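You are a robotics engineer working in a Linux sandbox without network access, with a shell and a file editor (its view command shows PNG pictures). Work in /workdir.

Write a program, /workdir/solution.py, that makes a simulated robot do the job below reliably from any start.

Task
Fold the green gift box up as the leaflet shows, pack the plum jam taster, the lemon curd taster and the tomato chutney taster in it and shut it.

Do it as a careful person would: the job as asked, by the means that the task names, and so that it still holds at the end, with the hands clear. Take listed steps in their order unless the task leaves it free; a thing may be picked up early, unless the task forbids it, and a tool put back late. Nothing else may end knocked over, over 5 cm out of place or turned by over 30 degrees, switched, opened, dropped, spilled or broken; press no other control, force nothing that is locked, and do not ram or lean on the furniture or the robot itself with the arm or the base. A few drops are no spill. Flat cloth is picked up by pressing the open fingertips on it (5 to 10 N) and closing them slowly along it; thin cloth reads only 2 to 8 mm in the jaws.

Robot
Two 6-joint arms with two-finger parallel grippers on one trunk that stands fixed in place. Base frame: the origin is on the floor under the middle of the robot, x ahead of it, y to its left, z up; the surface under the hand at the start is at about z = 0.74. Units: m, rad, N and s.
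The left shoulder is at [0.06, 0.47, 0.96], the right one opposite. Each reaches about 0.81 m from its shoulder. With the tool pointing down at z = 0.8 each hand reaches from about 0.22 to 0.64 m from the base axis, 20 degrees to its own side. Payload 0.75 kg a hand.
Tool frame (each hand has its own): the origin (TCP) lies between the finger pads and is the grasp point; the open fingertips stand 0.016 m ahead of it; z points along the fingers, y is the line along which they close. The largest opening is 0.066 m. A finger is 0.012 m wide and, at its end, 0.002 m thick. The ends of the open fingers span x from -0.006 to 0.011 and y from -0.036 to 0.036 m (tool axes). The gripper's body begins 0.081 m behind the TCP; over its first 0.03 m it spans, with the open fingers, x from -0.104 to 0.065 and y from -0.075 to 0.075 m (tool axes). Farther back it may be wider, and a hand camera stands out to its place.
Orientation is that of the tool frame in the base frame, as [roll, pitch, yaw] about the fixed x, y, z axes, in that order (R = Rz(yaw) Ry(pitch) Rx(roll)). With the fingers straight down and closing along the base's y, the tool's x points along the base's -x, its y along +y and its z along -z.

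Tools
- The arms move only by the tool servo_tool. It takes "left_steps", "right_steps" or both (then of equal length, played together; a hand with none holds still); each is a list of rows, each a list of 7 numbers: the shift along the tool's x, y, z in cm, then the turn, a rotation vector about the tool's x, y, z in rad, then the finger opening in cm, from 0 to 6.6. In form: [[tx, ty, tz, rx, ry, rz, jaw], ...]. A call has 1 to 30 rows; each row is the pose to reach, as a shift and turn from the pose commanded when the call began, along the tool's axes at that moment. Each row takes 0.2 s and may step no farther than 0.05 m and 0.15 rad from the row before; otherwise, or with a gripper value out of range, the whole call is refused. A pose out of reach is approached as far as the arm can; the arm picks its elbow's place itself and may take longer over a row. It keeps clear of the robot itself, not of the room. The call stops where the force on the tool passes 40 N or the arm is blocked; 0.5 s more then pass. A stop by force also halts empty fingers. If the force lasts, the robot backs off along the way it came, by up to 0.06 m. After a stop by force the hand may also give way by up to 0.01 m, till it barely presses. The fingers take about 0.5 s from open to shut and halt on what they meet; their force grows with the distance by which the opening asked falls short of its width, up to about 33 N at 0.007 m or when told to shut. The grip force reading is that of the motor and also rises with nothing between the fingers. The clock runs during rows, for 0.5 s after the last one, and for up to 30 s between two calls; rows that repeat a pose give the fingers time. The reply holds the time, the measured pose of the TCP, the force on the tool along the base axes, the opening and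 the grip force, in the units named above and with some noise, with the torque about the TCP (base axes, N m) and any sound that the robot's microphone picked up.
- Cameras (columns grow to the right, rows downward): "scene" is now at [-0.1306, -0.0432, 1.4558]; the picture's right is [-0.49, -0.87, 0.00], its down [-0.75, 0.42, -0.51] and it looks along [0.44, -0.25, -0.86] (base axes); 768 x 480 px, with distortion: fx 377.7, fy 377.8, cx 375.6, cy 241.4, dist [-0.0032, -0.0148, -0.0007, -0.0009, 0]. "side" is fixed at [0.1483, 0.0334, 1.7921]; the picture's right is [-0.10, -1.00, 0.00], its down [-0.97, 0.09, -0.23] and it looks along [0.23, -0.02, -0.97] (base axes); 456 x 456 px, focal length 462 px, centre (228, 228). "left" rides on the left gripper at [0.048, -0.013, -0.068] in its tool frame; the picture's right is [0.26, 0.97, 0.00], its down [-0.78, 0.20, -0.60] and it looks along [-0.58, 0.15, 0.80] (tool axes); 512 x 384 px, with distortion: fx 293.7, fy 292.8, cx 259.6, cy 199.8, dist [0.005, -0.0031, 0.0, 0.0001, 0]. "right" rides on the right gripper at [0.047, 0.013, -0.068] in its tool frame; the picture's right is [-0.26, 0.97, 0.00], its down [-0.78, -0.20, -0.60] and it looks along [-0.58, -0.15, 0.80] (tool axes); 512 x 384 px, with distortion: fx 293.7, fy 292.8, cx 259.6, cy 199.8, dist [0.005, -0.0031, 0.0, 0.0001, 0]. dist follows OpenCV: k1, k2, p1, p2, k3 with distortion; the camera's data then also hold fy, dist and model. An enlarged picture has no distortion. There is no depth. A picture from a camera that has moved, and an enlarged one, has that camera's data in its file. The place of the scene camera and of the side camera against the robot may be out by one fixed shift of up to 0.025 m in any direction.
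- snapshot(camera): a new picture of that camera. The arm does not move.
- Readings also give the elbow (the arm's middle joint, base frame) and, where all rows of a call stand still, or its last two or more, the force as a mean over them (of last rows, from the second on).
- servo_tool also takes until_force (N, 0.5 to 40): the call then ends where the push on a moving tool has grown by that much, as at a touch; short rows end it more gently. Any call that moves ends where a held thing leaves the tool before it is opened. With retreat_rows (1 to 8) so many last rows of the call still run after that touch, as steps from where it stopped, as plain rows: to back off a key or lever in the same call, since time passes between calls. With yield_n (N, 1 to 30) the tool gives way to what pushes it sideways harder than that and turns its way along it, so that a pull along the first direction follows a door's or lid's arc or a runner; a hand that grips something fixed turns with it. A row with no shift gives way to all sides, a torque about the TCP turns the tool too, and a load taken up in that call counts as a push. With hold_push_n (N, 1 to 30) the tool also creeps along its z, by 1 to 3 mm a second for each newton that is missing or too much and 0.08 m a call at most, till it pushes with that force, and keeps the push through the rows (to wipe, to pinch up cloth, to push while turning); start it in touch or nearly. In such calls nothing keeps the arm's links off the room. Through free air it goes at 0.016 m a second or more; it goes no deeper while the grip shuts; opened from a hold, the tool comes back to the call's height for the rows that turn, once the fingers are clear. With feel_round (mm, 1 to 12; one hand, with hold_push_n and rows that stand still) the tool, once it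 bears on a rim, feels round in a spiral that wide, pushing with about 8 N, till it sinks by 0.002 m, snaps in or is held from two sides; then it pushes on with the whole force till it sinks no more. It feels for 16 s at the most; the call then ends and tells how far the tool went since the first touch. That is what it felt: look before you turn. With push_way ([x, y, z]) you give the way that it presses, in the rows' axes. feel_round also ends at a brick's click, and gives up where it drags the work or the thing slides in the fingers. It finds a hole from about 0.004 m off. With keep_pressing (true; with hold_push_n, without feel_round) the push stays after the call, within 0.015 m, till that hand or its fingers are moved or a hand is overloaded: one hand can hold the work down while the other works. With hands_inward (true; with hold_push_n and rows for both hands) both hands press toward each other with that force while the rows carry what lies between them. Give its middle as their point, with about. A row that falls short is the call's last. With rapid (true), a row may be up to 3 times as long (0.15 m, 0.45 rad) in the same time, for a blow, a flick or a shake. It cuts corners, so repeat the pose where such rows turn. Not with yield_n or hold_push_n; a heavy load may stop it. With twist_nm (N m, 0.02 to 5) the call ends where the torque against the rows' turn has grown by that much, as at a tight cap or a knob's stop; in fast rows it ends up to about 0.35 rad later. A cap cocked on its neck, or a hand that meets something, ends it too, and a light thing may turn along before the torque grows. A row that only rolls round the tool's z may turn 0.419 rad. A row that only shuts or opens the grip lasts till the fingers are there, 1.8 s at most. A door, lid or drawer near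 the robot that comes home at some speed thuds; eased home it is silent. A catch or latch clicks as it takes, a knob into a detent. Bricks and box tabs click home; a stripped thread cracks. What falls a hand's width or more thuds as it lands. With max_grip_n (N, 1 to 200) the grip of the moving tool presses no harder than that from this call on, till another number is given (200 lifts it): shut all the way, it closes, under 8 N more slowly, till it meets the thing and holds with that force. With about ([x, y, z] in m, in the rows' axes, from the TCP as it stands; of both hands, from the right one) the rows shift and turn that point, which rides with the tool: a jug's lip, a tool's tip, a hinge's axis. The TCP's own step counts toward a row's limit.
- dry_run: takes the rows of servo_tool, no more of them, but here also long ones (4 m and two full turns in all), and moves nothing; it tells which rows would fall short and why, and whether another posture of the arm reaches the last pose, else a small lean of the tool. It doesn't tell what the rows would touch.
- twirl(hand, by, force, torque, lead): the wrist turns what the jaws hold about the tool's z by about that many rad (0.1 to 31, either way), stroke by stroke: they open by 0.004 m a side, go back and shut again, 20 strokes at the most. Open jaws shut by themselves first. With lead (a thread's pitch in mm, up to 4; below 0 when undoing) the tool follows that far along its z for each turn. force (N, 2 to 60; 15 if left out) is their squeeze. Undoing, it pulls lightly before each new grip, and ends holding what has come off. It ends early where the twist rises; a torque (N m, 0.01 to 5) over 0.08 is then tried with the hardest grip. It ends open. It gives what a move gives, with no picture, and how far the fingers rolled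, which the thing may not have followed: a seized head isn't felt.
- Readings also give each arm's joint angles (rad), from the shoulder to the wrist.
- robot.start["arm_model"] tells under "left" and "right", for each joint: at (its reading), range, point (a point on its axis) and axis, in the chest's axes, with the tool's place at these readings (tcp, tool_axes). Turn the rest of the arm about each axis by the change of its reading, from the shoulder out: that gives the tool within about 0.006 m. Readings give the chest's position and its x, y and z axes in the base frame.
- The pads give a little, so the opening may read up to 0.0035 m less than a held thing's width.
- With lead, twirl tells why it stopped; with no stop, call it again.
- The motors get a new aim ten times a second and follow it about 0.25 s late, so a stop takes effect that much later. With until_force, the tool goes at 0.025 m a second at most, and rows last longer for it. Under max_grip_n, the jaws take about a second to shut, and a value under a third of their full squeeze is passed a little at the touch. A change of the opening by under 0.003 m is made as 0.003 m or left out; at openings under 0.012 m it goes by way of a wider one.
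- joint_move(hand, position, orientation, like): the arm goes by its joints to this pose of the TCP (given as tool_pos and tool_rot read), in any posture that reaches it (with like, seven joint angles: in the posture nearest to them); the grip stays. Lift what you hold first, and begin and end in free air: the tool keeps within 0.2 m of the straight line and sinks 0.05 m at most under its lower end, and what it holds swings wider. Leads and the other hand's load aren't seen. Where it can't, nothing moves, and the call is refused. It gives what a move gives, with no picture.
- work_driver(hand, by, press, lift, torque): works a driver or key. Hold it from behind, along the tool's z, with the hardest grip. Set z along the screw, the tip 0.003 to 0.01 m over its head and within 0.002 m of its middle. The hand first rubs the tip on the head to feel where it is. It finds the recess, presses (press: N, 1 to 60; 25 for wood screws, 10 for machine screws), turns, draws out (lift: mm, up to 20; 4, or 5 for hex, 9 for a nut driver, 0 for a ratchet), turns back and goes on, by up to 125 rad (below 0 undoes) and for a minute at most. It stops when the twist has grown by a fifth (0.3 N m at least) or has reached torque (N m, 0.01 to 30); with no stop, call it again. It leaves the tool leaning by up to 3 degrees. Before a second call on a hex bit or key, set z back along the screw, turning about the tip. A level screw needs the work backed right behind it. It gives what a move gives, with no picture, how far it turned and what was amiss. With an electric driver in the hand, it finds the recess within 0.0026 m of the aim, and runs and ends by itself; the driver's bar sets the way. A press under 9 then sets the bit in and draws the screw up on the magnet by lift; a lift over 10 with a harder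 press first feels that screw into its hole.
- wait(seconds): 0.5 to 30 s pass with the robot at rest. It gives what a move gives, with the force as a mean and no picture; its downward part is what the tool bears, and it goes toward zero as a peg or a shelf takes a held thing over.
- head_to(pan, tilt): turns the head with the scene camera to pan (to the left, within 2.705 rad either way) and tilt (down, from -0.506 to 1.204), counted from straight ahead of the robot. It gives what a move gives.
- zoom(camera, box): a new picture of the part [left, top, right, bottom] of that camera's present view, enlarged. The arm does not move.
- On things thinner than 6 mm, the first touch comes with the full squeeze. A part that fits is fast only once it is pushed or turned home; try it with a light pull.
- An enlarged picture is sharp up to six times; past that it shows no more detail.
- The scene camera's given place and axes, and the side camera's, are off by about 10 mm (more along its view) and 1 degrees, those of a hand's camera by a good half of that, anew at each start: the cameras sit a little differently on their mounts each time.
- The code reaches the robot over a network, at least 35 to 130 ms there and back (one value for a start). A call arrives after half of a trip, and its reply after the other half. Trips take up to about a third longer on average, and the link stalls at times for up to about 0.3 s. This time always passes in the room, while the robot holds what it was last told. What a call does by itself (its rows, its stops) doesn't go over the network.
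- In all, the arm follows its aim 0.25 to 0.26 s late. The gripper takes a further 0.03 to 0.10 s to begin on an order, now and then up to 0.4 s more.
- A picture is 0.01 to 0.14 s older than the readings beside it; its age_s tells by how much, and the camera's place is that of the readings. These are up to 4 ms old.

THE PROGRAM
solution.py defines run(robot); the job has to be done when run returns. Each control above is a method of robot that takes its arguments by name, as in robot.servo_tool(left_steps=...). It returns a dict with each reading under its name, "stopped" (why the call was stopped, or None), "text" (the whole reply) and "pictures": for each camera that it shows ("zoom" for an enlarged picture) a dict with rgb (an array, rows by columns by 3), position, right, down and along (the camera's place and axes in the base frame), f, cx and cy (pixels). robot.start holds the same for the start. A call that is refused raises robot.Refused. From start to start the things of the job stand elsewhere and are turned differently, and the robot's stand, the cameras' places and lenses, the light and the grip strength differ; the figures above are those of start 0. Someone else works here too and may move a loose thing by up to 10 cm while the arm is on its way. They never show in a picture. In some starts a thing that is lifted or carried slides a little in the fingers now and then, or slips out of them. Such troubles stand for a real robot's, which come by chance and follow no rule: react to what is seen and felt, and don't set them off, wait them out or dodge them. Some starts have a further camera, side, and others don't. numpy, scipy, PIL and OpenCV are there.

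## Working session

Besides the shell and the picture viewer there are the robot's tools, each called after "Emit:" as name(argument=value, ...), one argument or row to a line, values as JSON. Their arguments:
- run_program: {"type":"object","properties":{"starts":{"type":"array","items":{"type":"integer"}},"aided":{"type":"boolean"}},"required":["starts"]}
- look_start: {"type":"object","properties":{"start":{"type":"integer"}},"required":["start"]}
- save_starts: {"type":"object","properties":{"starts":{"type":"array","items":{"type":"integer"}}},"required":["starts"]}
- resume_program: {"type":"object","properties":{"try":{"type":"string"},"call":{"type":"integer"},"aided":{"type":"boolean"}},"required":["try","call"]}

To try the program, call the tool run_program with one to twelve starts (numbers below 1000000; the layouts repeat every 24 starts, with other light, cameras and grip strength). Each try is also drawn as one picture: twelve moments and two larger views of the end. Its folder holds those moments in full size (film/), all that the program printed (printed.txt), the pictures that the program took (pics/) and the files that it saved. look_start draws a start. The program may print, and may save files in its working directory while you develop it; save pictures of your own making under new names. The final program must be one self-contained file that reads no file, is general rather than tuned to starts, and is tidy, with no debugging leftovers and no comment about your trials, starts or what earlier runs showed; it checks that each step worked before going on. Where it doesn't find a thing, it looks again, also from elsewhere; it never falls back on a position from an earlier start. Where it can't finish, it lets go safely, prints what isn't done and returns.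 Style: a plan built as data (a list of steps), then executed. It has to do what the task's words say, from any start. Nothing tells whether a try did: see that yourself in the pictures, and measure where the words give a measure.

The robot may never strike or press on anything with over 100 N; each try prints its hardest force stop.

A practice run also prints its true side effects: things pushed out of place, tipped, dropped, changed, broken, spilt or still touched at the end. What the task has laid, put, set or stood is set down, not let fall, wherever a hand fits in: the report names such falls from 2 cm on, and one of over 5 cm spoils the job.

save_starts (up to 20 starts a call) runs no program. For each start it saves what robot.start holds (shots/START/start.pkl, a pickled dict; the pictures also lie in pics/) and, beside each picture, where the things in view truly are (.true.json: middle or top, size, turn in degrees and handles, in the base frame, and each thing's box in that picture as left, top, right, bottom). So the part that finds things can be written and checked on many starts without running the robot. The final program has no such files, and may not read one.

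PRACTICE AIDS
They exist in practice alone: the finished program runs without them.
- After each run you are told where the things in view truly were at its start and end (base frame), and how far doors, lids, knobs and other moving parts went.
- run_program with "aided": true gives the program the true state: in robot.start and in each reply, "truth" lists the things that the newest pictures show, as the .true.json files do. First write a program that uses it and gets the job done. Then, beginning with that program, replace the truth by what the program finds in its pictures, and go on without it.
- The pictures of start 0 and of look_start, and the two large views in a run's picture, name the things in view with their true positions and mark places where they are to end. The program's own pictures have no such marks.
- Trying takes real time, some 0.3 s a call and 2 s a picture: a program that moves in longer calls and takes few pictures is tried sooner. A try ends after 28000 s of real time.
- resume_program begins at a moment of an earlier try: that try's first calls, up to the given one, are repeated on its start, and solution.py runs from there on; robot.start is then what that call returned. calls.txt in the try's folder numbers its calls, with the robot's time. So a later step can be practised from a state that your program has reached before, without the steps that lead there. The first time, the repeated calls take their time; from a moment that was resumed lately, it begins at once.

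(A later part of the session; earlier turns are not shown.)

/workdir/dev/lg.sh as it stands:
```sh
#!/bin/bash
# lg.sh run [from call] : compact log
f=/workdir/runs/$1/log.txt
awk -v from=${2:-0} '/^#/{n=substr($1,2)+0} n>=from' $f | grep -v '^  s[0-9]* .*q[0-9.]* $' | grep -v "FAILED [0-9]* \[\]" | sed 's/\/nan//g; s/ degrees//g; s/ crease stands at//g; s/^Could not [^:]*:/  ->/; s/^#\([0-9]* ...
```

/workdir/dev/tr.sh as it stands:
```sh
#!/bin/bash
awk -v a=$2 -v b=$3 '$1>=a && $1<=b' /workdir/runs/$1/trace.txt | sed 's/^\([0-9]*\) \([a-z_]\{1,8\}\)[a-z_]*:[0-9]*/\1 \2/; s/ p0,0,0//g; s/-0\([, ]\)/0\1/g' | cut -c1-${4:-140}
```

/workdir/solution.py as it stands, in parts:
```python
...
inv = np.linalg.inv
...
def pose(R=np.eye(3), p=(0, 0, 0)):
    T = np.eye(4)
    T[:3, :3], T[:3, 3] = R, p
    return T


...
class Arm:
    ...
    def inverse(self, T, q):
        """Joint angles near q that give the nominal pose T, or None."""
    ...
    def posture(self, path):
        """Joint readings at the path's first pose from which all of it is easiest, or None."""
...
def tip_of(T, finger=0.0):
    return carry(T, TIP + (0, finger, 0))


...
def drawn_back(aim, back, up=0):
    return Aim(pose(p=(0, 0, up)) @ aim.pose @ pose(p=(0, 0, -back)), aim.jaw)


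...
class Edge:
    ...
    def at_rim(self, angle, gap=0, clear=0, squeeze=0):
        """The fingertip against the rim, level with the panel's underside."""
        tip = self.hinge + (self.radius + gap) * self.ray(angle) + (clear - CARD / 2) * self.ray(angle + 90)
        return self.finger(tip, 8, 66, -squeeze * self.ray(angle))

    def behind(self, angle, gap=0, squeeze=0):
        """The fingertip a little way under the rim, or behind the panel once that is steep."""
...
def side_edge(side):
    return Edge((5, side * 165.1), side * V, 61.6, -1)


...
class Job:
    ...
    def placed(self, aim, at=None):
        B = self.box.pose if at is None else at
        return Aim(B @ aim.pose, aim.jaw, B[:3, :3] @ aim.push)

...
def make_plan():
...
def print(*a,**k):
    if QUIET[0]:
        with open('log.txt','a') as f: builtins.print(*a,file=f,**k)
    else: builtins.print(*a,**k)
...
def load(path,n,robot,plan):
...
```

Emit:
run_program(
  starts=[4,19,8],
  aided=true,
)

```text
start 4: the program ran to its end; ended at 1078 s after 683 calls; force stops 0; side effects: none; picture: runs/098_start4/film.png
truly, at the start (base frame, m): green gift box middle [0.352, 0.186, 0.741], turned -84.0 degrees; plum jam taster middle [0.379, -0.187, 0.764], turned -140.0 degrees; green gift box inside top [0.356, 0.187, 0.743], turned -84.0 degrees; lemon curd taster middle [0.42, -0.236, 0.764], turned -140.0 degrees; tomato chutney taster middle [0.46, -0.284, 0.764], turned -140.0 degrees; green gift box right outer wall middle [0.364, 0.061, 0.741], turned to -0.0 degrees (shut 90.0, open 0.0); green gift box right front ear middle [0.276, 0.063, 0.741], turned to -0.0 degrees (shut 90.0, open 0.0); green gift box right wall top middle [0.368, 0.025, 0.741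], turned to 0.0 degrees (shut 90.0, open 0.0); green gift box front wall middle [0.264, 0.178, 0.741], turned to 0.0 degrees (shut 90.0, open 0.0); green gift box right inner wall middle [0.371, -0.01, 0.741], turned to 0.0 degrees (shut 90.0, open 0.0); green gift box right back ear middle [0.451, 0.081, 0.741], turned to 0.0 degrees (shut 90.0, open 0.0); green gift box back wall middle [0.441, 0.195, 0.741], turned to -0.0 degrees (shut 90.0, open 0.0); taster tray middle [0.42, -0.236, 0.746], turned -140.0 degrees; green gift box right lid wing middle [0.538, 0.098, 0.741], turned to 0.0 degrees (shut 90.0, open 0.0); green gift box left front ear middle [0.253, 0.292, 0.741], turned to -0.0 degrees (shut 90.0, open 0.0); green gift box left outer wall middle [0.339, 0.312, 0.741], turned to -0.0 degrees (shut 90.0, open 0.0)
truly, at the end (base frame, m): green gift box middle [0.333, 0.12, 0.741], turned -90.0 degrees; plum jam taster middle [0.379, -0.187, 0.764], turned -140.0 degrees; green gift box inside top [0.337, 0.12, 0.743], turned -90.0 degrees; lemon curd taster middle [0.42, -0.236, 0.764], turned -140.0 degrees; tomato chutney taster middle [0.46, -0.284, 0.764], turned -140.0 degrees; green gift box left lid wing middle [0.395, 0.226, 0.862], turned to 1.2 degrees (shut 90.0, open 0.0); green gift box left inner wall middle [0.334, 0.317, 0.743], turned to 1.0 degrees (shut 90.0, open 0.0); green gift box left wall top middle [0.334, 0.282, 0.742], turned to 0.9 degrees (shut 90.0, open 0.0); green gift box tuck flap middle [0.399, 0.119, 0.945], turned to -0.0 degrees (shut 90.0, open 0.0); green gift box left outer wall middle [0.333, 0.246, 0.742], turned to 0.4 degrees (shut 90.0, open 0.0); green gift box left front ear middle [0.301, 0.209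, 0.773], turned to 92.8 degrees (shut 90.0, open 0.0); green gift box left back ear middle [0.366, 0.212, 0.774], turned to 85.3 degrees (shut 90.0, open 0.0); taster tray middle [0.42, -0.236, 0.746], turned -140.0 degrees; green gift box lid middle [0.394, 0.12, 0.861], turned to -0.6 degrees (shut 90.0, open 0.0)
truly, parts that move: green gift box right outer wall turns from 90 (shut) to 0 (open) degrees: -0 at the start, -0 to 90.4 on the way, 89.6 at the end; green gift box right front ear turns from 90 (shut) to 0 (open) degrees: -0 at the start, -27.8 to 159.4 on the way, 89.5 at the end; green gift box right wall top turns from 90 (shut) to 0 (open) degrees: 0 at the start, 0 to 99.3 on the way, 84 at the end; green gift box front wall turns from 90 (shut) to 0 (open) degrees: 0 at the start, 0 to 146.5 on the way, 88.2 at the end; green gift box right inner wall turns from 90 (shut) to 0 (open) degrees: 0 at the start, -0.2 to 109.4 on the way, 95.3 at the end; green gift box right back ear turns from 90 (shut) to 0 (open) degrees: 0 at the start, 0 to 144.4 on the way, 89.5 at the end; green gift box back wall turns from 90 (shut) to 0 (open) degrees: -0 at the start, -0 to 131.5 on the way, 87.8 at the end; green gift box right lid wing turns from 90 (shut) to 0 (open) degrees: 0 at the start, -0.4 to 1.4 on the way, 1.2 at the end
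UNDONE 683 1078.1 lift the rim of the left side wall

start 19: the program ran to its end; ended at 1085 s after 710 calls; force stops 0; side effects: gift is still touched; picture: runs/098_start19/film.png
truly, at the start (base frame, m): green gift box middle [0.388, 0.267, 0.741], turned -68.0 degrees; plum jam taster middle [0.338, -0.082, 0.764], turned -116.0 degrees; green gift box inside top [0.392, 0.269, 0.743], turned -68.0 degrees; lemon curd taster middle [0.395, -0.109, 0.764], turned -116.0 degrees; tomato chutney taster middle [0.452, -0.136, 0.764], turned -116.0 degrees; green gift box front wall middle [0.306, 0.235, 0.741], turned to 0.0 degrees (shut 90.0, open 0.0); green gift box left outer wall middle [0.342, 0.385, 0.741], turned to -0.0 degrees (shut 90.0, open 0.0); green gift box left front ear middle [0.264, 0.342, 0.741], turned to -0.0 degrees (shut 90.0, open 0.0); green gift box back wall middle [0.471, 0.3, 0.741], turned to -0.0 degrees (shut 90.0, open 0.0); green gift box left wall top middle [0.329, 0.418, 0.741], turned to 0.0 degrees (shut 90.0, open 0.0); green gift box left back ear middle [0.427, 0.407, 0.741], turned to 0.0 degrees (shut 90.0, open 0.0); green gift box right outer wall middle [0.435, 0.15, 0.741], turned to -0.0 degrees (shut 90.0, open 0.0); green gift box right front ear middle [0.349, 0.128, 0.741], turned to -0.0 degrees (shut 90.0, open 0.0); green gift box right back ear middle [0.512, 0.193, 0.741], turned to 0.0 degrees (shut 90.0, open 0.0); green gift box left inner wall middle [0.316, 0.451, 0.741], turned to 0.0 degrees (shut 90.0, open 0.0); green gift box right wall top middle [0.448, 0.117, 0.741], turned to 0.0 degrees (shut 90.0, open 0.0)
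truly, at the end (base frame, m): green gift box middle [0.333, 0.116, 0.741], turned -91.0 degrees; plum jam taster middle [0.338, -0.089, 0.764], turned -114.0 degrees; green gift box inside top [0.337, 0.116, 0.743], turned -91.0 degrees; lemon curd taster middle [0.395, -0.115, 0.764], turned -113.0 degrees; tomato chutney taster middle [0.453, -0.14, 0.764], turned -113.0 degrees; green gift box right inner wall middle [0.331, 0.03, 0.775], turned to 90.2 degrees (shut 90.0, open 0.0); green gift box front wall middle [0.276, 0.118, 0.774], turned to 89.4 degrees (shut 90.0, open 0.0); green gift box right front ear middle [0.299, 0.027, 0.773], turned to 89.5 degrees (shut 90.0, open 0.0); green gift box right outer wall middle [0.331, 0.023, 0.774], turned to 89.6 degrees (shut 90.0, open 0.0); green gift box right back ear middle [0.363, 0.026, 0.773], turned to 89.5 degrees (shut 90.0, open 0.0); green gift box right wall top middle [0.331, 0.026, 0.807], turned to 89.1 degrees (shut 90.0, open 0.0); green gift box back wall middle [0.39, 0.115, 0.774], turned to 89.3 degrees (shut 90.0, open 0.0); green gift box left inner wall middle [0.335, 0.203, 0.775], turned to 94.1 degrees (shut 90.0, open 0.0); green gift box left front ear middle [0.303, 0.207, 0.773], turned to 89.5 degrees (shut 90.0, open 0.0); green gift box left outer wall middle [0.335, 0.21, 0.774], turned to 89.6 degrees (shut 90.0, open 0.0); green gift box lid middle [0.391, 0.115, 0.861], turned to -0.0 degrees (shut 90.0, open 0.0)
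truly, parts that move: green gift box front wall turns from 90 (shut) to 0 (open) degrees: 0 at the start, 0 to 147.6 on the way, 89.4 at the end; green gift box left outer wall turns from 90 (shut) to 0 (open) degrees: -0 at the start, -0 to 90.4 on the way, 89.6 at the end; green gift box left front ear turns from 90 (shut) to 0 (open) degrees: -0 at the start, -30.7 to 158.4 on the way, 89.5 at the end; green gift box back wall turns from 90 (shut) to 0 (open) degrees: -0 at the start, -0 to 131.7 on the way, 89.3 at the end; green gift box left wall top turns from 90 (shut) to 0 (open) degrees: 0 at the start, 0 to 99.5 on the way, 85.2 at the end; green gift box left back ear turns from 90 (shut) to 0 (open) degrees: 0 at the start, -2.2 to 148.2 on the way, 89.5 at the end; green gift box right outer wall turns from 90 (shut) to 0 (open) degrees: -0 at the start, -0 to 90.4 on the way, 89.6 at the end; green gift box right front ear turns from 90 (shut) to 0 (open) degrees: -0 at the start, -30.4 to 160.3 on the way, 89.5 at the end

start 8: the program ran to its end; ended at 1064 s after 635 calls; force stops 0; side effects: none; picture: runs/098_start8/film.png
truly, at the start (base frame, m): green gift box middle [0.367, 0.019, 0.741], turned -128.0 degrees; plum jam taster middle [0.309, -0.282, 0.764], turned -131.0 degrees; green gift box inside top [0.37, 0.016, 0.743], turned -128.0 degrees; lemon curd taster middle [0.357, -0.322, 0.764], turned -131.0 degrees; tomato chutney taster middle [0.405, -0.363, 0.764], turned -131.0 degrees; taster tray middle [0.357, -0.322, 0.746], turned -131.0 degrees; green gift box front wall middle [0.298, 0.074, 0.741], turned to 0.0 degrees (shut 90.0, open 0.0); green gift box right front ear middle [0.227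, -0.017, 0.741], turned to -0.0 degrees (shut 90.0, open 0.0); green gift box right outer wall middle [0.289, -0.08, 0.741], turned to -0.0 degrees (shut 90.0, open 0.0); green gift box right wall top middle [0.266, -0.108, 0.741], turned to 0.0 degrees (shut 90.0, open 0.0); green gift box right lid wing middle [0.44, -0.174, 0.741], turned to 0.0 degrees (shut 90.0, open 0.0); green gift box back wall middle [0.437, -0.037, 0.741], turned to -0.0 degrees (shut 90.0, open 0.0); green gift box left front ear middle [0.37, 0.163, 0.741], turned to -0.0 degrees (shut 90.0, open 0.0); green gift box right inner wall middle [0.245, -0.136, 0.741], turned to 0.0 degrees (shut 90.0, open 0.0); green gift box right back ear middle [0.364, -0.126, 0.741], turned to 0.0 degrees (shut 90.0, open 0.0); green gift box left outer wall middle [0.445, 0.118, 0.741], turned to -0.0 degrees (shut 90.0, open 0.0)
truly, at the end (base frame, m): green gift box middle [0.337, 0.121, 0.741], turned -91.0 degrees; plum jam taster middle [0.309, -0.282, 0.764], turned -131.0 degrees; green gift box inside top [0.341, 0.121, 0.743], turned -91.0 degrees; lemon curd taster middle [0.357, -0.322, 0.764], turned -131.0 degrees; tomato chutney taster middle [0.405, -0.363, 0.764], turned -131.0 degrees; green gift box left lid wing middle [0.4, 0.225, 0.862], turned to 1.2 degrees (shut 90.0, open 0.0); green gift box left inner wall middle [0.342, 0.318, 0.744], turned to 1.1 degrees (shut 90.0, open 0.0); taster tray middle [0.357, -0.322, 0.746], turned -131.0 degrees; green gift box left wall top middle [0.341, 0.282, 0.742], turned to 1.0 degrees (shut 90.0, open 0.0); green gift box tuck flap middle [0.4, 0.119, 0.945], turned to -0.0 degrees (shut 90.0, open 0.0); green gift box left outer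 wall middle [0.34, 0.247, 0.742], turned to 0.5 degrees (shut 90.0, open 0.0); green gift box left front ear middle [0.306, 0.21, 0.773], turned to 93.8 degrees (shut 90.0, open 0.0); green gift box left back ear middle [0.371, 0.209, 0.773], turned to 91.5 degrees (shut 90.0, open 0.0); green gift box lid middle [0.397, 0.119, 0.861], turned to -0.1 degrees (shut 90.0, open 0.0)
truly, parts that move: green gift box front wall turns from 90 (shut) to 0 (open) degrees: 0 at the start, 0 to 147.1 on the way, 88.2 at the end; green gift box right front ear turns from 90 (shut) to 0 (open) degrees: -0 at the start, -27.9 to 156.1 on the way, 89.5 at the end; green gift box right outer wall turns from 90 (shut) to 0 (open) degrees: -0 at the start, -0 to 90.4 on the way, 89.6 at the end; green gift box right wall top turns from 90 (shut) to 0 (open) degrees: 0 at the start, 0 to 99.2 on the way, 87.2 at the end; green gift box right lid wing turns from 90 (shut) to 0 (open) degrees: 0 at the start, -0.6 to 1.4 on the way, 1.3 at the end; green gift box back wall turns from 90 (shut) to 0 (open) degrees: -0 at the start, -0 to 131.4 on the way, 88 at the end; green gift box left front ear turns from 90 (shut) to 0 (open) degrees: -0 at the start, -28.2 to 158.5 on the way, 93.8 at the end; green gift box right inner wall turns from 90 (shut) to 0 (open) degrees: 0 at the start, -0.2 to 109.7 on the way, 92.2 at the end
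UNDONE 635 1063.5 lift the rim of the left side wall
```

```bash
cd /workdir && cat > dev/tq.sh <<'E'
#!/bin/bash
dev/tr.sh $1 $2 $3 300 | sed 's/ [LR]|F[0-9]* m[-0-9,]*//; s/ box[-0-9,]*//' | cut -c1-${4:-120}
E
chmod +x dev/tq.sh; for r in 4 19 8; do echo == $r; dev/lg.sh 098_start$r | grep -v '^  s\|cal \|jars'; done
```

```text
== 4
#0 find blank
#6 calibrate arms on blank
#44 slide blank into place and calibrate there
#111 lift left back ear
#148 raise back wall
#179 lift left front ear
#230 lift front wall
#243 raise front wall
#266 fold left front ear in
#293 fold left back ear in
#317 fold right front ear in
#393 fold right back ear in
  STOP 426 row 1 (right hand): slid
#435 lift rim of right side wall
#463 raise right side wall
#481 roll right side wall in
  STOP 546 row 3 (right hand): slid
  HEARD 559 click, click
#579 lift rim of left side wall
  FAILED 606 ['lift_rim:1607', 'play:1205', 'move:731', 'plan_rows:687']
  -> a hand can't get to [336. 311. 756.].
#612 lift rim of left side wall (try 2)
  FAILED 644 ['lift_rim:1607', 'play:1205', 'move:731', 'plan_rows:687']
  -> a hand can't get to [337. 311. 756.].
#650 lift rim of left side wall (try 3)
  FAILED 677 ['lift_rim:1607', 'play:1205', 'move:731', 'plan_rows:687']
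  -> a hand can't get to [338. 310. 756.].
== 19
#0 find blank
#6 calibrate arms on blank
#44 slide blank into place and calibrate there
#141 lift left back ear
#180 raise back wall
#208 lift left front ear
#256 lift front wall
#267 raise front wall
#290 fold left front ear in
#319 fold left back ear in
#348 fold right front ear in
#420 fold right back ear in
#460 lift rim of right side wall
#488 raise right side wall
#510 roll right side wall in
  HEARD 574 click, click
#586 lift rim of left side wall
#620 raise left side wall
#642 roll left side wall in
  STOP 662 row 3 (left hand): slid
  FAILED 663 ['roll_side_wall:1767', 'play:1205', 'move:737', 'send:715', 'command:600', 'f:2034', 'call:68', '_answer:54']
  -> it found no way there; nothing moved.
#670 roll left side wall in (try 2)
  HEARD 698 click, click
halted 710
== 8
#0 find blank
#6 calibrate arms on blank
#43 slide blank into place and calibrate there
#130 lift left back ear
#166 raise back wall
#197 lift left front ear
#246 lift front wall
#257 raise front wall
#279 fold left front ear in
#302 fold left back ear in
#325 fold right front ear in
#387 fold right back ear in
#422 lift rim of right side wall
#445 raise right side wall
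#460 roll right side wall in
  HEARD 522 click, click
#537 lift rim of left side wall
  FAILED 564 ['lift_rim:1607', 'play:1205', 'move:731', 'plan_rows:687']
  -> a hand can't get to [338. 312. 756.].
#570 lift rim of left side wall (try 2)
  FAILED 597 ['lift_rim:1607', 'play:1205', 'move:731', 'plan_rows:687']
  -> a hand can't get to [339. 311. 756.].
#603 lift rim of left side wall (try 3)
  FAILED 629 ['lift_rim:1607', 'play:1205', 'move:731', 'plan_rows:687']
  -> a hand can't get to [340. 311. 756.].
```

```bash
cd /workdir && dev/tq.sh 098_start4 528 577 | cut -d' ' -f1,3-; echo; dev/tq.sh 098_start19 560 584| cut -d' ' -f1,3-; echo;  dev/tq.sh 098_start8 508 534| cut -d' ' -f1,3-
```

```text
528 R[5,-71,54] m3.7,-0.7,7.6 F-1,-5,5 w52 rwt=58
529 R[5,-71,54] m3.3,-0.4,4.0 p2,4,-5 F-1,-4,4 w52 rwt=63
530 R[5,-71,54] m3.3,-0.3,2.6 p2,3,-5 F-1,-7,4 w52 rwt=64
531 R[5,-71,54] m3.1,-0.4,1.6 p1,3,-5 F0,-4,4 w52 rwt=66
532 R[5,-72,40] m4.3,1.4,6.0 F-3,-6,4 w47 riw=32 rwt=86
533 R[5,-72,40] m2.2,1.0,3.2 p0,0,-2 F0,-5,3 w47 rwt=90
534 R[5,-72,40] m1.9,1.1,2.5 p0,0,-3 F1,-1,3 w47 riw=31
535 R[5,-72,40] m0.3,0.8,0.9 p-1,0,-4 F1,0,1 w47 rwt=93
536 R[5,-74,28] m0.3,1.8,6.9 F-3,-8,5 w41 riw=38 rwt=99
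537 R[5,-74,28] m0.7,1.4,4.0 p1,2,-4 F-2,-5,5 w41 riw=40
538 R[5,-74,28] m0.4,1.6,1.9 p2,2,-5 F-1,-6,4 w41 riw=42
539 R[5,-74,28] m0.9,2.0,1.9 p1,2,-6 F0,-1,5 w41
540 R[5,-78,23] m0.7,1.7,4.7 F-2,-5,2 w33 riw=51
541 R[5,-78,23] m0.7,2.2,4.4 p0,1,-2 F0,-1,5 w34
542 R[5,-78,23] m0.7,2.0,3.5 p1,1,-4 F0,-3,3 w33 rwt=99
543 R[5,-78,23] m-1.7,1.0,-0.7 p1,1,-5 F-1,0,3 w33 riw=54
544 R[5,-81,18] m-0.9,1.6,2.8 F1,10,-2 w27 riw=61
545 R[5,-84,18] m-0.8,2.3,3.4 F2,7,0 w22 riw=74 rwt=90 row=89
546 R[5,-87,18] m0.3,0.0,4.6 F0,3,1 w11 riw=109 rwt=69 row=90 fw=87
547 R[5,-87,18] m0.5,0.3,4.6 F0,3,0 w11
548 R[5,-87,18] m0.5,-0.1,4.6 F0,0,0 w11
549 R[5,-87,18] m0.5,-0.2,4.5 F0,0,-1 w11
550 R[5,-90,18] m0.8,1.9,4.6 F1,6,0 w8 rwt=71
551 R[5,-90,18] m0.7,2.0,4.6 F2,6,0 w8
552 R[5,-90,18] m0.6,1.8,4.5 F2,6,0 w8
553 R[5,-90,16] m0.6,2.3,6.9 p0,0,-4 F0,-1,8 w8
554 R[5,-90,13] m0.7,2.4,9.5 p0,0,-8 F-3,-5,16 w8
555 R[5,-90,10] m0.9,2.5,12.4 p0,0,-12 F-3,-3,22 w8
556 R[5,-90,10] m0.9,1.4,1.6 F-1,-4,1 w20 riw=100 rwt=80
557 R[5,-90,10] m1.1,1.3,1.6 F-1,-4,1 w20
558 R[5,-81,18] m0.9,2.4,3.7 F-1,-5,1 w29
559 R[5,-84,18] m0.5,1.1,0.8 F2,5,-2 w20 t1 fw=88 bw=87
560 R[5,-87,18] m0.9,1.1,0.5 F2,6,-2 w10
561 R[5,-90,18] m0.6,1.7,0.7 F3,8,0 w8 t1 rwt=81
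562 R[5,-90,18] m0.4,0.5,1.1 F1,5,0 w9 t1
563 R[5,-90,18] m0.2,0.5,1.4 F1,3,0 w9 t1
564 R[5,-90,16] m0.1,0.8,2.5 p0,0,-4 F0,0,5 w9 l=0
565 R[5,-90,13] m-0.0,1.0,5.3 p0,0,-8 F0,-1,12 w9
566 R[5,-90,10] m-0.8,0.7,2.2 p0,0,-12 F1,-1,11 w9
567 R[5,-90,10] m2.3,2.2,3.0 F0,1,1 w20 riw=99
568 R[5,-90,10] m2.3,2.1,3.0 F0,2,1 w20
569 R[5,-90,13] m2.0,-0.1,3.5 F1,5,-2 w28
570 R[5,-90,80] m2.4,0.9,1.4 F0,0,-3 w4
571 R[5,-90,80] m-0.2,0.3,1.0 F2,6,-2 w4
572 R[5,-90,80] m-1.5,-0.3,-2.0 F2,5,-1 w4
573 R[5,-90,80] m-1.8,-0.2,-0.5 F0,0,-2 w4
574 R[5,-90,72] m-4.2,-3.3,-2.1 p0,0,-20 F1,-1,20 w4 riw=97 rwt=82 bw=88
575 R[5,-90,72] m-4.3,-3.4,-2.3 p0,0,-20 F2,0,20 w4 riw=95 rwt=84
576 R[-28,-90,135] m0.4,0.6,-0.4 F0,1,-2 w4
577 R[-28,-90,135] m-31.4,-117.4,75.1 F2,3,0 w4

560 R[5,-71,54] m3.3,0.6,0.8 F-2,-5,3 w52 rwt=68 bw=85
561 R[5,-71,54] m0.2,0.2,-1.5 p-2,-2,1 F0,-3,3 w52 rwt=71
562 R[5,-72,40] m1.0,0.8,-1.3 F-2,-4,2 w47 riw=30 rwt=95
563 R[5,-74,28] m0.8,0.8,-0.7 F-1,-4,2 w42 riw=44 rwt=98
564 R[5,-78,23] m0.0,1.7,-0.7 F0,-2,2 w36 riw=54 l=2
565 R[5,-81,18] m0.8,1.4,2.7 F1,5,-2 w29 riw=62 row=89
566 R[5,-84,18] m1.7,1.5,2.9 F0,4,0 w22 riw=77 rwt=88
567 R[5,-87,18] m2.0,0.0,4.6 F1,4,0 w12 riw=106 rwt=69 row=90
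568 R[5,-90,18] m2.3,1.3,4.3 F1,5,0 w8 riw=108 rwt=72 fw=88
569 R[5,-90,18] m2.3,1.3,4.3 F1,5,0 w8
570 R[5,-90,18] m2.2,1.1,4.1 F1,5,0 w8
571 R[5,-90,16] m2.3,1.8,6.1 p0,0,-4 F-1,-3,15 w8
572 R[5,-90,13] m2.2,1.8,9.1 p0,0,-8 F-3,-4,21 w9 bw=86
573 R[5,-90,10] m2.3,2.1,11.5 p0,0,-12 F-3,-7,24 w9 riw=102 rwt=78
574 R[5,-90,10] m2.6,0.5,-3.7 F-1,-4,2 w20 t1 riw=100 rwt=80 row=90
575 R[5,-90,10] m2.7,0.5,-3.7 F-1,-4,2 w20 t1
576 R[5,-90,13] m1.9,0.5,1.6 F1,5,-3 w28 bw=87
577 R[5,-90,80] m1.5,1.0,3.5 F0,0,-2 w4
578 R[5,-90,80] m2.4,-2.0,-4.2 F1,1,1 w4
579 R[5,-90,80] m0.4,-0.8,-1.0 F0,1,-2 w4
580 R[5,-90,80] m-0.0,0.9,-2.4 F0,-5,1 w4
581 R[5,-90,72] m-3.9,0.0,-2.7 p0,0,-20 F5,5,19 w4 riw=92 rwt=88 l=0
582 R[5,-90,72] m-3.5,-0.1,-3.1 p0,0,-20 F4,4,19 w4 riw=91 rwt=90
583 R[-28,-90,135] m-1.9,0.1,-1.0 F0,2,-1 w4
584 R[-28,-90,135] m-31.6,-118.8,75.2 F0,4,-1 w4

508 R[5,-74,28] m1.4,3.3,5.3 F-1,-6,4 w42 riw=38 rwt=99
509 R[5,-74,28] m0.4,2.4,2.3 p0,-1,-2 F-1,-4,2 w41 riw=41
510 R[5,-74,28] m-0.3,2.3,1.6 p-1,-1,-2 F1,-1,3 w41
511 R[5,-74,28] m-0.7,1.4,0.9 p-1,-2,-2 F1,-2,2 w41 riw=43
512 R[5,-78,23] m-0.7,3.3,3.1 F-3,-4,3 w34 riw=50 rfe=90
513 R[5,-78,23] m-0.7,3.1,3.5 p0,-1,-1 F-1,-1,3 w35
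514 R[5,-78,23] m-0.8,3.2,3.2 p0,-1,-2 F-1,0,2 w34
515 R[5,-78,23] m-1.2,2.0,0.8 p0,-2,-3 F-1,0,3 w34 riw=53
516 R[5,-81,18] m-1.9,2.8,2.2 F2,7,-2 w28 riw=60
517 R[5,-84,18] m-2.1,3.5,2.1 F2,8,0 w23 riw=71 rwt=92 row=89 rfe=89
518 R[5,-87,18] m-0.9,-0.1,3.9 F1,4,0 w9 riw=110 rwt=70 row=90
519 R[5,-90,18] m-0.7,2.3,3.6 F2,6,0 w8 riw=105 rwt=75
520 R[5,-90,18] m-0.9,2.2,3.8 F2,6,0 w9
521 R[5,-90,18] m-0.9,2.2,3.8 F1,6,0 w9
522 R[5,-90,16] m-0.7,2.3,5.0 p0,0,-4 F1,1,10 w9 riw=100 rwt=81
523 R[5,-90,13] m-1.3,2.6,3.4 p0,0,-8 F2,2,9 w9 bw=87
524 R[5,-90,10] m-2.1,2.5,-0.1 p0,0,-12 F1,2,10 w9
525 R[5,-90,10] m-0.1,1.6,0.6 F-1,-3,2 w20 riw=98
526 R[5,-90,10] m-0.0,1.6,0.7 F-1,-2,1 w20
527 R[5,-90,13] m0.8,2.0,2.3 F2,5,-3 w28
528 R[5,-90,80] m0.2,4.1,4.6 F1,3,-1 w4
529 R[5,-90,80] m-0.3,-0.7,-0.8 F0,0,0 w4
530 R[5,-90,80] m-0.7,-1.4,-2.1 F1,3,-2 w4
531 R[5,-90,80] m-0.4,-0.9,-1.8 F1,3,-2 w4
532 R[5,-90,72] m-2.8,-1.0,-2.5 p0,0,-20 F4,1,22 w4 riw=93 rwt=87
533 R[5,-90,72] m-2.6,-1.5,-2.5 p0,0,-20 F3,1,21 w4
534 R[-28,-90,135] m-0.2,-0.8,-2.2 F0,0,-2 w4 l=1
```

```bash
cd /workdir && dev/tq.sh 098_start19 648 706| cut -d' ' -f1,3-
```

```text
648 L[5,149,93] m-0.6,-0.6,0.0 F1,1,-3 w35 low=61
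649 L[5,110,89] m-1.3,0.6,-0.9 F-3,1,1 w55 liw=16 lwt=9 low=85 lfe=89
650 L[5,84,76] m0.2,2.7,-0.6 F-1,4,3 w58 liw=31 lwt=23 low=90 lbe=90 lfe=90
651 L[5,84,76] m0.6,0.0,-0.0 p2,-2,-2 F-2,4,3 w58 lwt=24
652 L[5,74,66] m1.2,0.4,1.3 F1,3,0 w52 liw=34 lwt=46
653 L[5,71,54] m2.1,0.4,1.2 F-1,3,3 w52 lwt=67
654 L[5,71,54] m1.3,0.5,0.4 p-1,0,0 F1,4,3 w52 lwt=68
655 L[5,72,40] m1.8,-0.4,0.9 F-4,7,6 w47 liw=30 lwt=94
656 L[5,72,40] m1.1,0.5,0.3 p-1,1,1 F2,2,2 w46 lwt=96
657 L[5,74,28] m2.5,0.5,1.8 F-2,4,4 w40 liw=43 lwt=100
658 L[5,74,28] m2.3,0.4,0.8 p0,0,-1 F1,4,4 w40
659 L[5,74,28] m2.2,0.5,0.5 p-2,0,-1 F1,5,5 w40
660 L[5,74,28] m-0.0,0.6,-0.6 p-3,1,0 F2,2,2 w40 liw=44
661 L[5,78,23] m0.7,-0.2,-0.2 F-3,6,3 w33 liw=54
662 L[5,81,18] m1.9,-0.2,3.0 F-1,0,1 w27 liw=61
664 L[5,81,18] m1.8,-0.4,2.9 F0,2,-2 w27
665 L[-40,81,117] m-1.4,-3.5,0.8 F-1,0,-2 w63 liw=30 lwt=58 lfe=87
666 L[-40,81,117] m1.9,-8.5,170.6 F2,-2,0 w63 lbe=87
667
668 R[-12,-28,214] m1.7,-0.2,49.3 F0,0,-1 w7
669 low=52
671 R[-3,-609,307] m-10.4,575.0,-105.4 F-2,-6,-1 w7
673 R[-12,-31,194] m-0.0,0.6,0.2 F2,4,0 w7
674 R[-10,-25,15] m-0.5,-1.3,-0.9 F-2,-5,1 w7
675 R[-10,-25,15] m0.1,0.3,0.2 F2,5,-2 w7
676 R[-10,-25,5] m-1.1,-0.3,-1.3 p0,0,-18 F3,7,14 w6
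677 R[-10,-25,5] m-1.4,-1.1,-1.1 p0,0,-24 F2,3,20 w6
678 R[-10,-25,5] m-1.3,-1.1,-1.1 p0,0,-28 F3,6,26 w6
680 L[-25,374,304] m20.0,-228.3,-165.8 F0,0,1 w63
681 L[5,133,66] m-0.6,1.3,-0.2 F-1,2,1 w53
682 L[5,133,66] m-0.3,0.8,-1.4 F-1,2,3 w53 lwt=59
683 L[5,133,66] m0.0,0.3,-0.8 F-1,1,-2 w53 low=51
684 L[5,74,66] m-0.4,1.4,0.1 F-1,3,2 w53 lwt=58 low=88 lbe=89 lfe=89
685 L[5,71,54] m0.8,-0.1,1.4 F-1,3,2 w53 liw=33 lwt=67 low=90
686 L[5,72,40] m1.7,0.5,1.9 F-1,4,1 w47 liw=41 lwt=84 low=88
687 L[5,72,40] m0.9,-0.3,1.4 p1,-1,-3 F0,3,2 w47 low=90
688 L[5,74,28] m1.3,-0.3,2.6 F-2,3,3 w40 liw=46 lwt=95
689 L[5,74,28] m0.5,-0.3,1.4 p1,-1,-4 F0,4,3 w40 lwt=96
690 L[5,78,23] m-0.0,-0.6,2.3 F-2,4,4 w33 liw=54 lwt=99
691 L[5,78,23] m-0.5,-0.9,0.5 p2,-1,-4 F-3,3,3 w33
692 L[5,81,18] m0.9,-0.9,3.6 F-4,2,10 w27 liw=61
693 L[5,84,18] m0.8,-2.7,4.1 F-1,-1,2 w24 liw=68 lwt=95
694 L[5,87,18] m0.7,-3.1,4.5 F-3,2,5 w18 liw=93 lwt=76 lbe=90 lfe=90
695 L[5,90,18] m1.0,-1.2,4.3 F-3,1,5 w9 liw=107 lwt=73
696 L[5,90,18] m1.1,-1.2,4.3 F-2,1,4 w9
697 L[5,90,18] m1.1,-1.5,4.2 F-2,0,4 w9
698 L[5,90,16] m1.4,-1.6,5.7 p0,0,-4 F-6,4,16 w9 liw=100 lwt=80
699 L[5,90,13] m1.4,-1.8,7.3 p0,0,-8 F-4,5,20 w9 fw=89
700 L[5,90,10] m2.2,-1.5,6.8 p0,0,-12 F-3,5,22 w9
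701 L[5,90,10] m0.6,-1.0,0.7 F-1,1,1 w20 liw=99
702 L[5,90,10] m0.6,-1.2,0.8 F-1,1,1 w20
703 L[5,90,13] m1.4,-1.8,1.4 F1,-1,-3 w28
704 L[5,90,80] m0.7,0.1,0.5 F0,-1,-3 w4
705 L[5,90,72] m-1.3,1.6,-1.2 p0,0,-20 F4,0,17 w4 liw=95 lwt=84
706 L[5,90,72] m-1.2,1.4,-1.1 p0,0,-20 F3,0,17 w4 liw=94 lwt=85
```

```bash
cd /workdir && cat > /tmp/a.py <<'E'
import sys; sys.path.insert(0,'/workdir')
import solution as S, numpy as np, glob,re
from solution import *
plan=S.make_plan()
np.set_printoptions(precision=2)
for run,n in (('098_start4',612),('098_start19',586)):
    job,text=S.load(run,n,None,plan)
    arm=job.rig.arms['left']; print(run,job.box.pose[:2,3],arm.limits.T,arm.offset)
    e=side_edge(1)
    way=[e.at_rim(0,7,120),e.at_rim(0),e.at_rim(21),e.at_rim(4),e.behind(14),e.behind(20),e.behind(68),e.behind(22,14),drawn_back(e.behind(22,14),0,70)]
    P=[job.placed(a).pose for a in way]
    q=arm.posture([P[0],P[1],P[6]])
    for a,T in zip(way,P):
        q=arm.inverse(inv(arm.stand)@T,q)
        print(tip_of(a.pose).round(),q-arm.offset)
E
python3 /tmp/a.py
```

```text
098_start4 [333.32 121.53] [[-3.05 -1.82  0.03 -3.05 -1.83 -3.05]
 [ 3.05  1.22  3.11  3.05  2.2   3.05]] [-0.02 -0.01  0.01  0.05 -0.02 -0.01]
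[  5. 201. 125.] [ 0.42  0.01  2.21  0.12  0.9  -2.84]
[  5. 194.   5.] [ 0.44  0.35  2.28  0.24  0.48 -2.97]
[  5. 190.  27.] [ 0.45  0.28  2.28  0.2   0.55 -2.92]
[  5. 194.   9.] [ 0.44  0.34  2.28  0.24  0.5  -2.96]
[  5. 190.  16.] [ 0.37  0.32  2.32  0.51  0.5  -3.28]
[  5. 189.  22.] [ 0.38  0.3   2.31  0.49  0.52 -3.25]
[  5. 155.  59.] [ 0.48  0.21  2.25  0.37  0.62 -3.01]
[  5. 202.  24.] [ 0.34  0.28  2.33  0.49  0.53 -3.28]
[  5. 202.  94.] [ 0.33  0.07  2.29  0.33  0.76 -3.09]
098_start19 [332.57 120.96] [[-3.05 -1.82  0.03 -3.05 -1.83 -3.05]
 [ 3.05  1.22  3.11  3.05  2.2   3.05]] [ 0.01 -0.01  0.   -0.01 -0.02  0.03]
[  5. 201. 125.] [ 0.39  0.02  2.2  -2.96 -0.86  0.25]
[  5. 194.   5.] [ 0.41  0.36  2.28 -2.84 -0.45  0.12]
[  5. 190.  27.] [ 0.42  0.29  2.27 -2.88 -0.52  0.17]
[  5. 194.   9.] [ 0.41  0.34  2.28 -2.85 -0.46  0.13]
[  5. 190.  16.] [ 0.34  0.32  2.31 -2.58 -0.47 -0.18]
[  5. 189.  22.] [ 0.35  0.3   2.31 -2.6  -0.49 -0.15]
[  5. 155.  59.] [ 0.45  0.22  2.24 -2.71 -0.59  0.08]
[  5. 202.  24.] [ 0.3   0.29  2.32 -2.6  -0.5  -0.19]
[  5. 202.  94.] [ 0.3   0.08  2.28 -2.75 -0.73 -0.  ]
```

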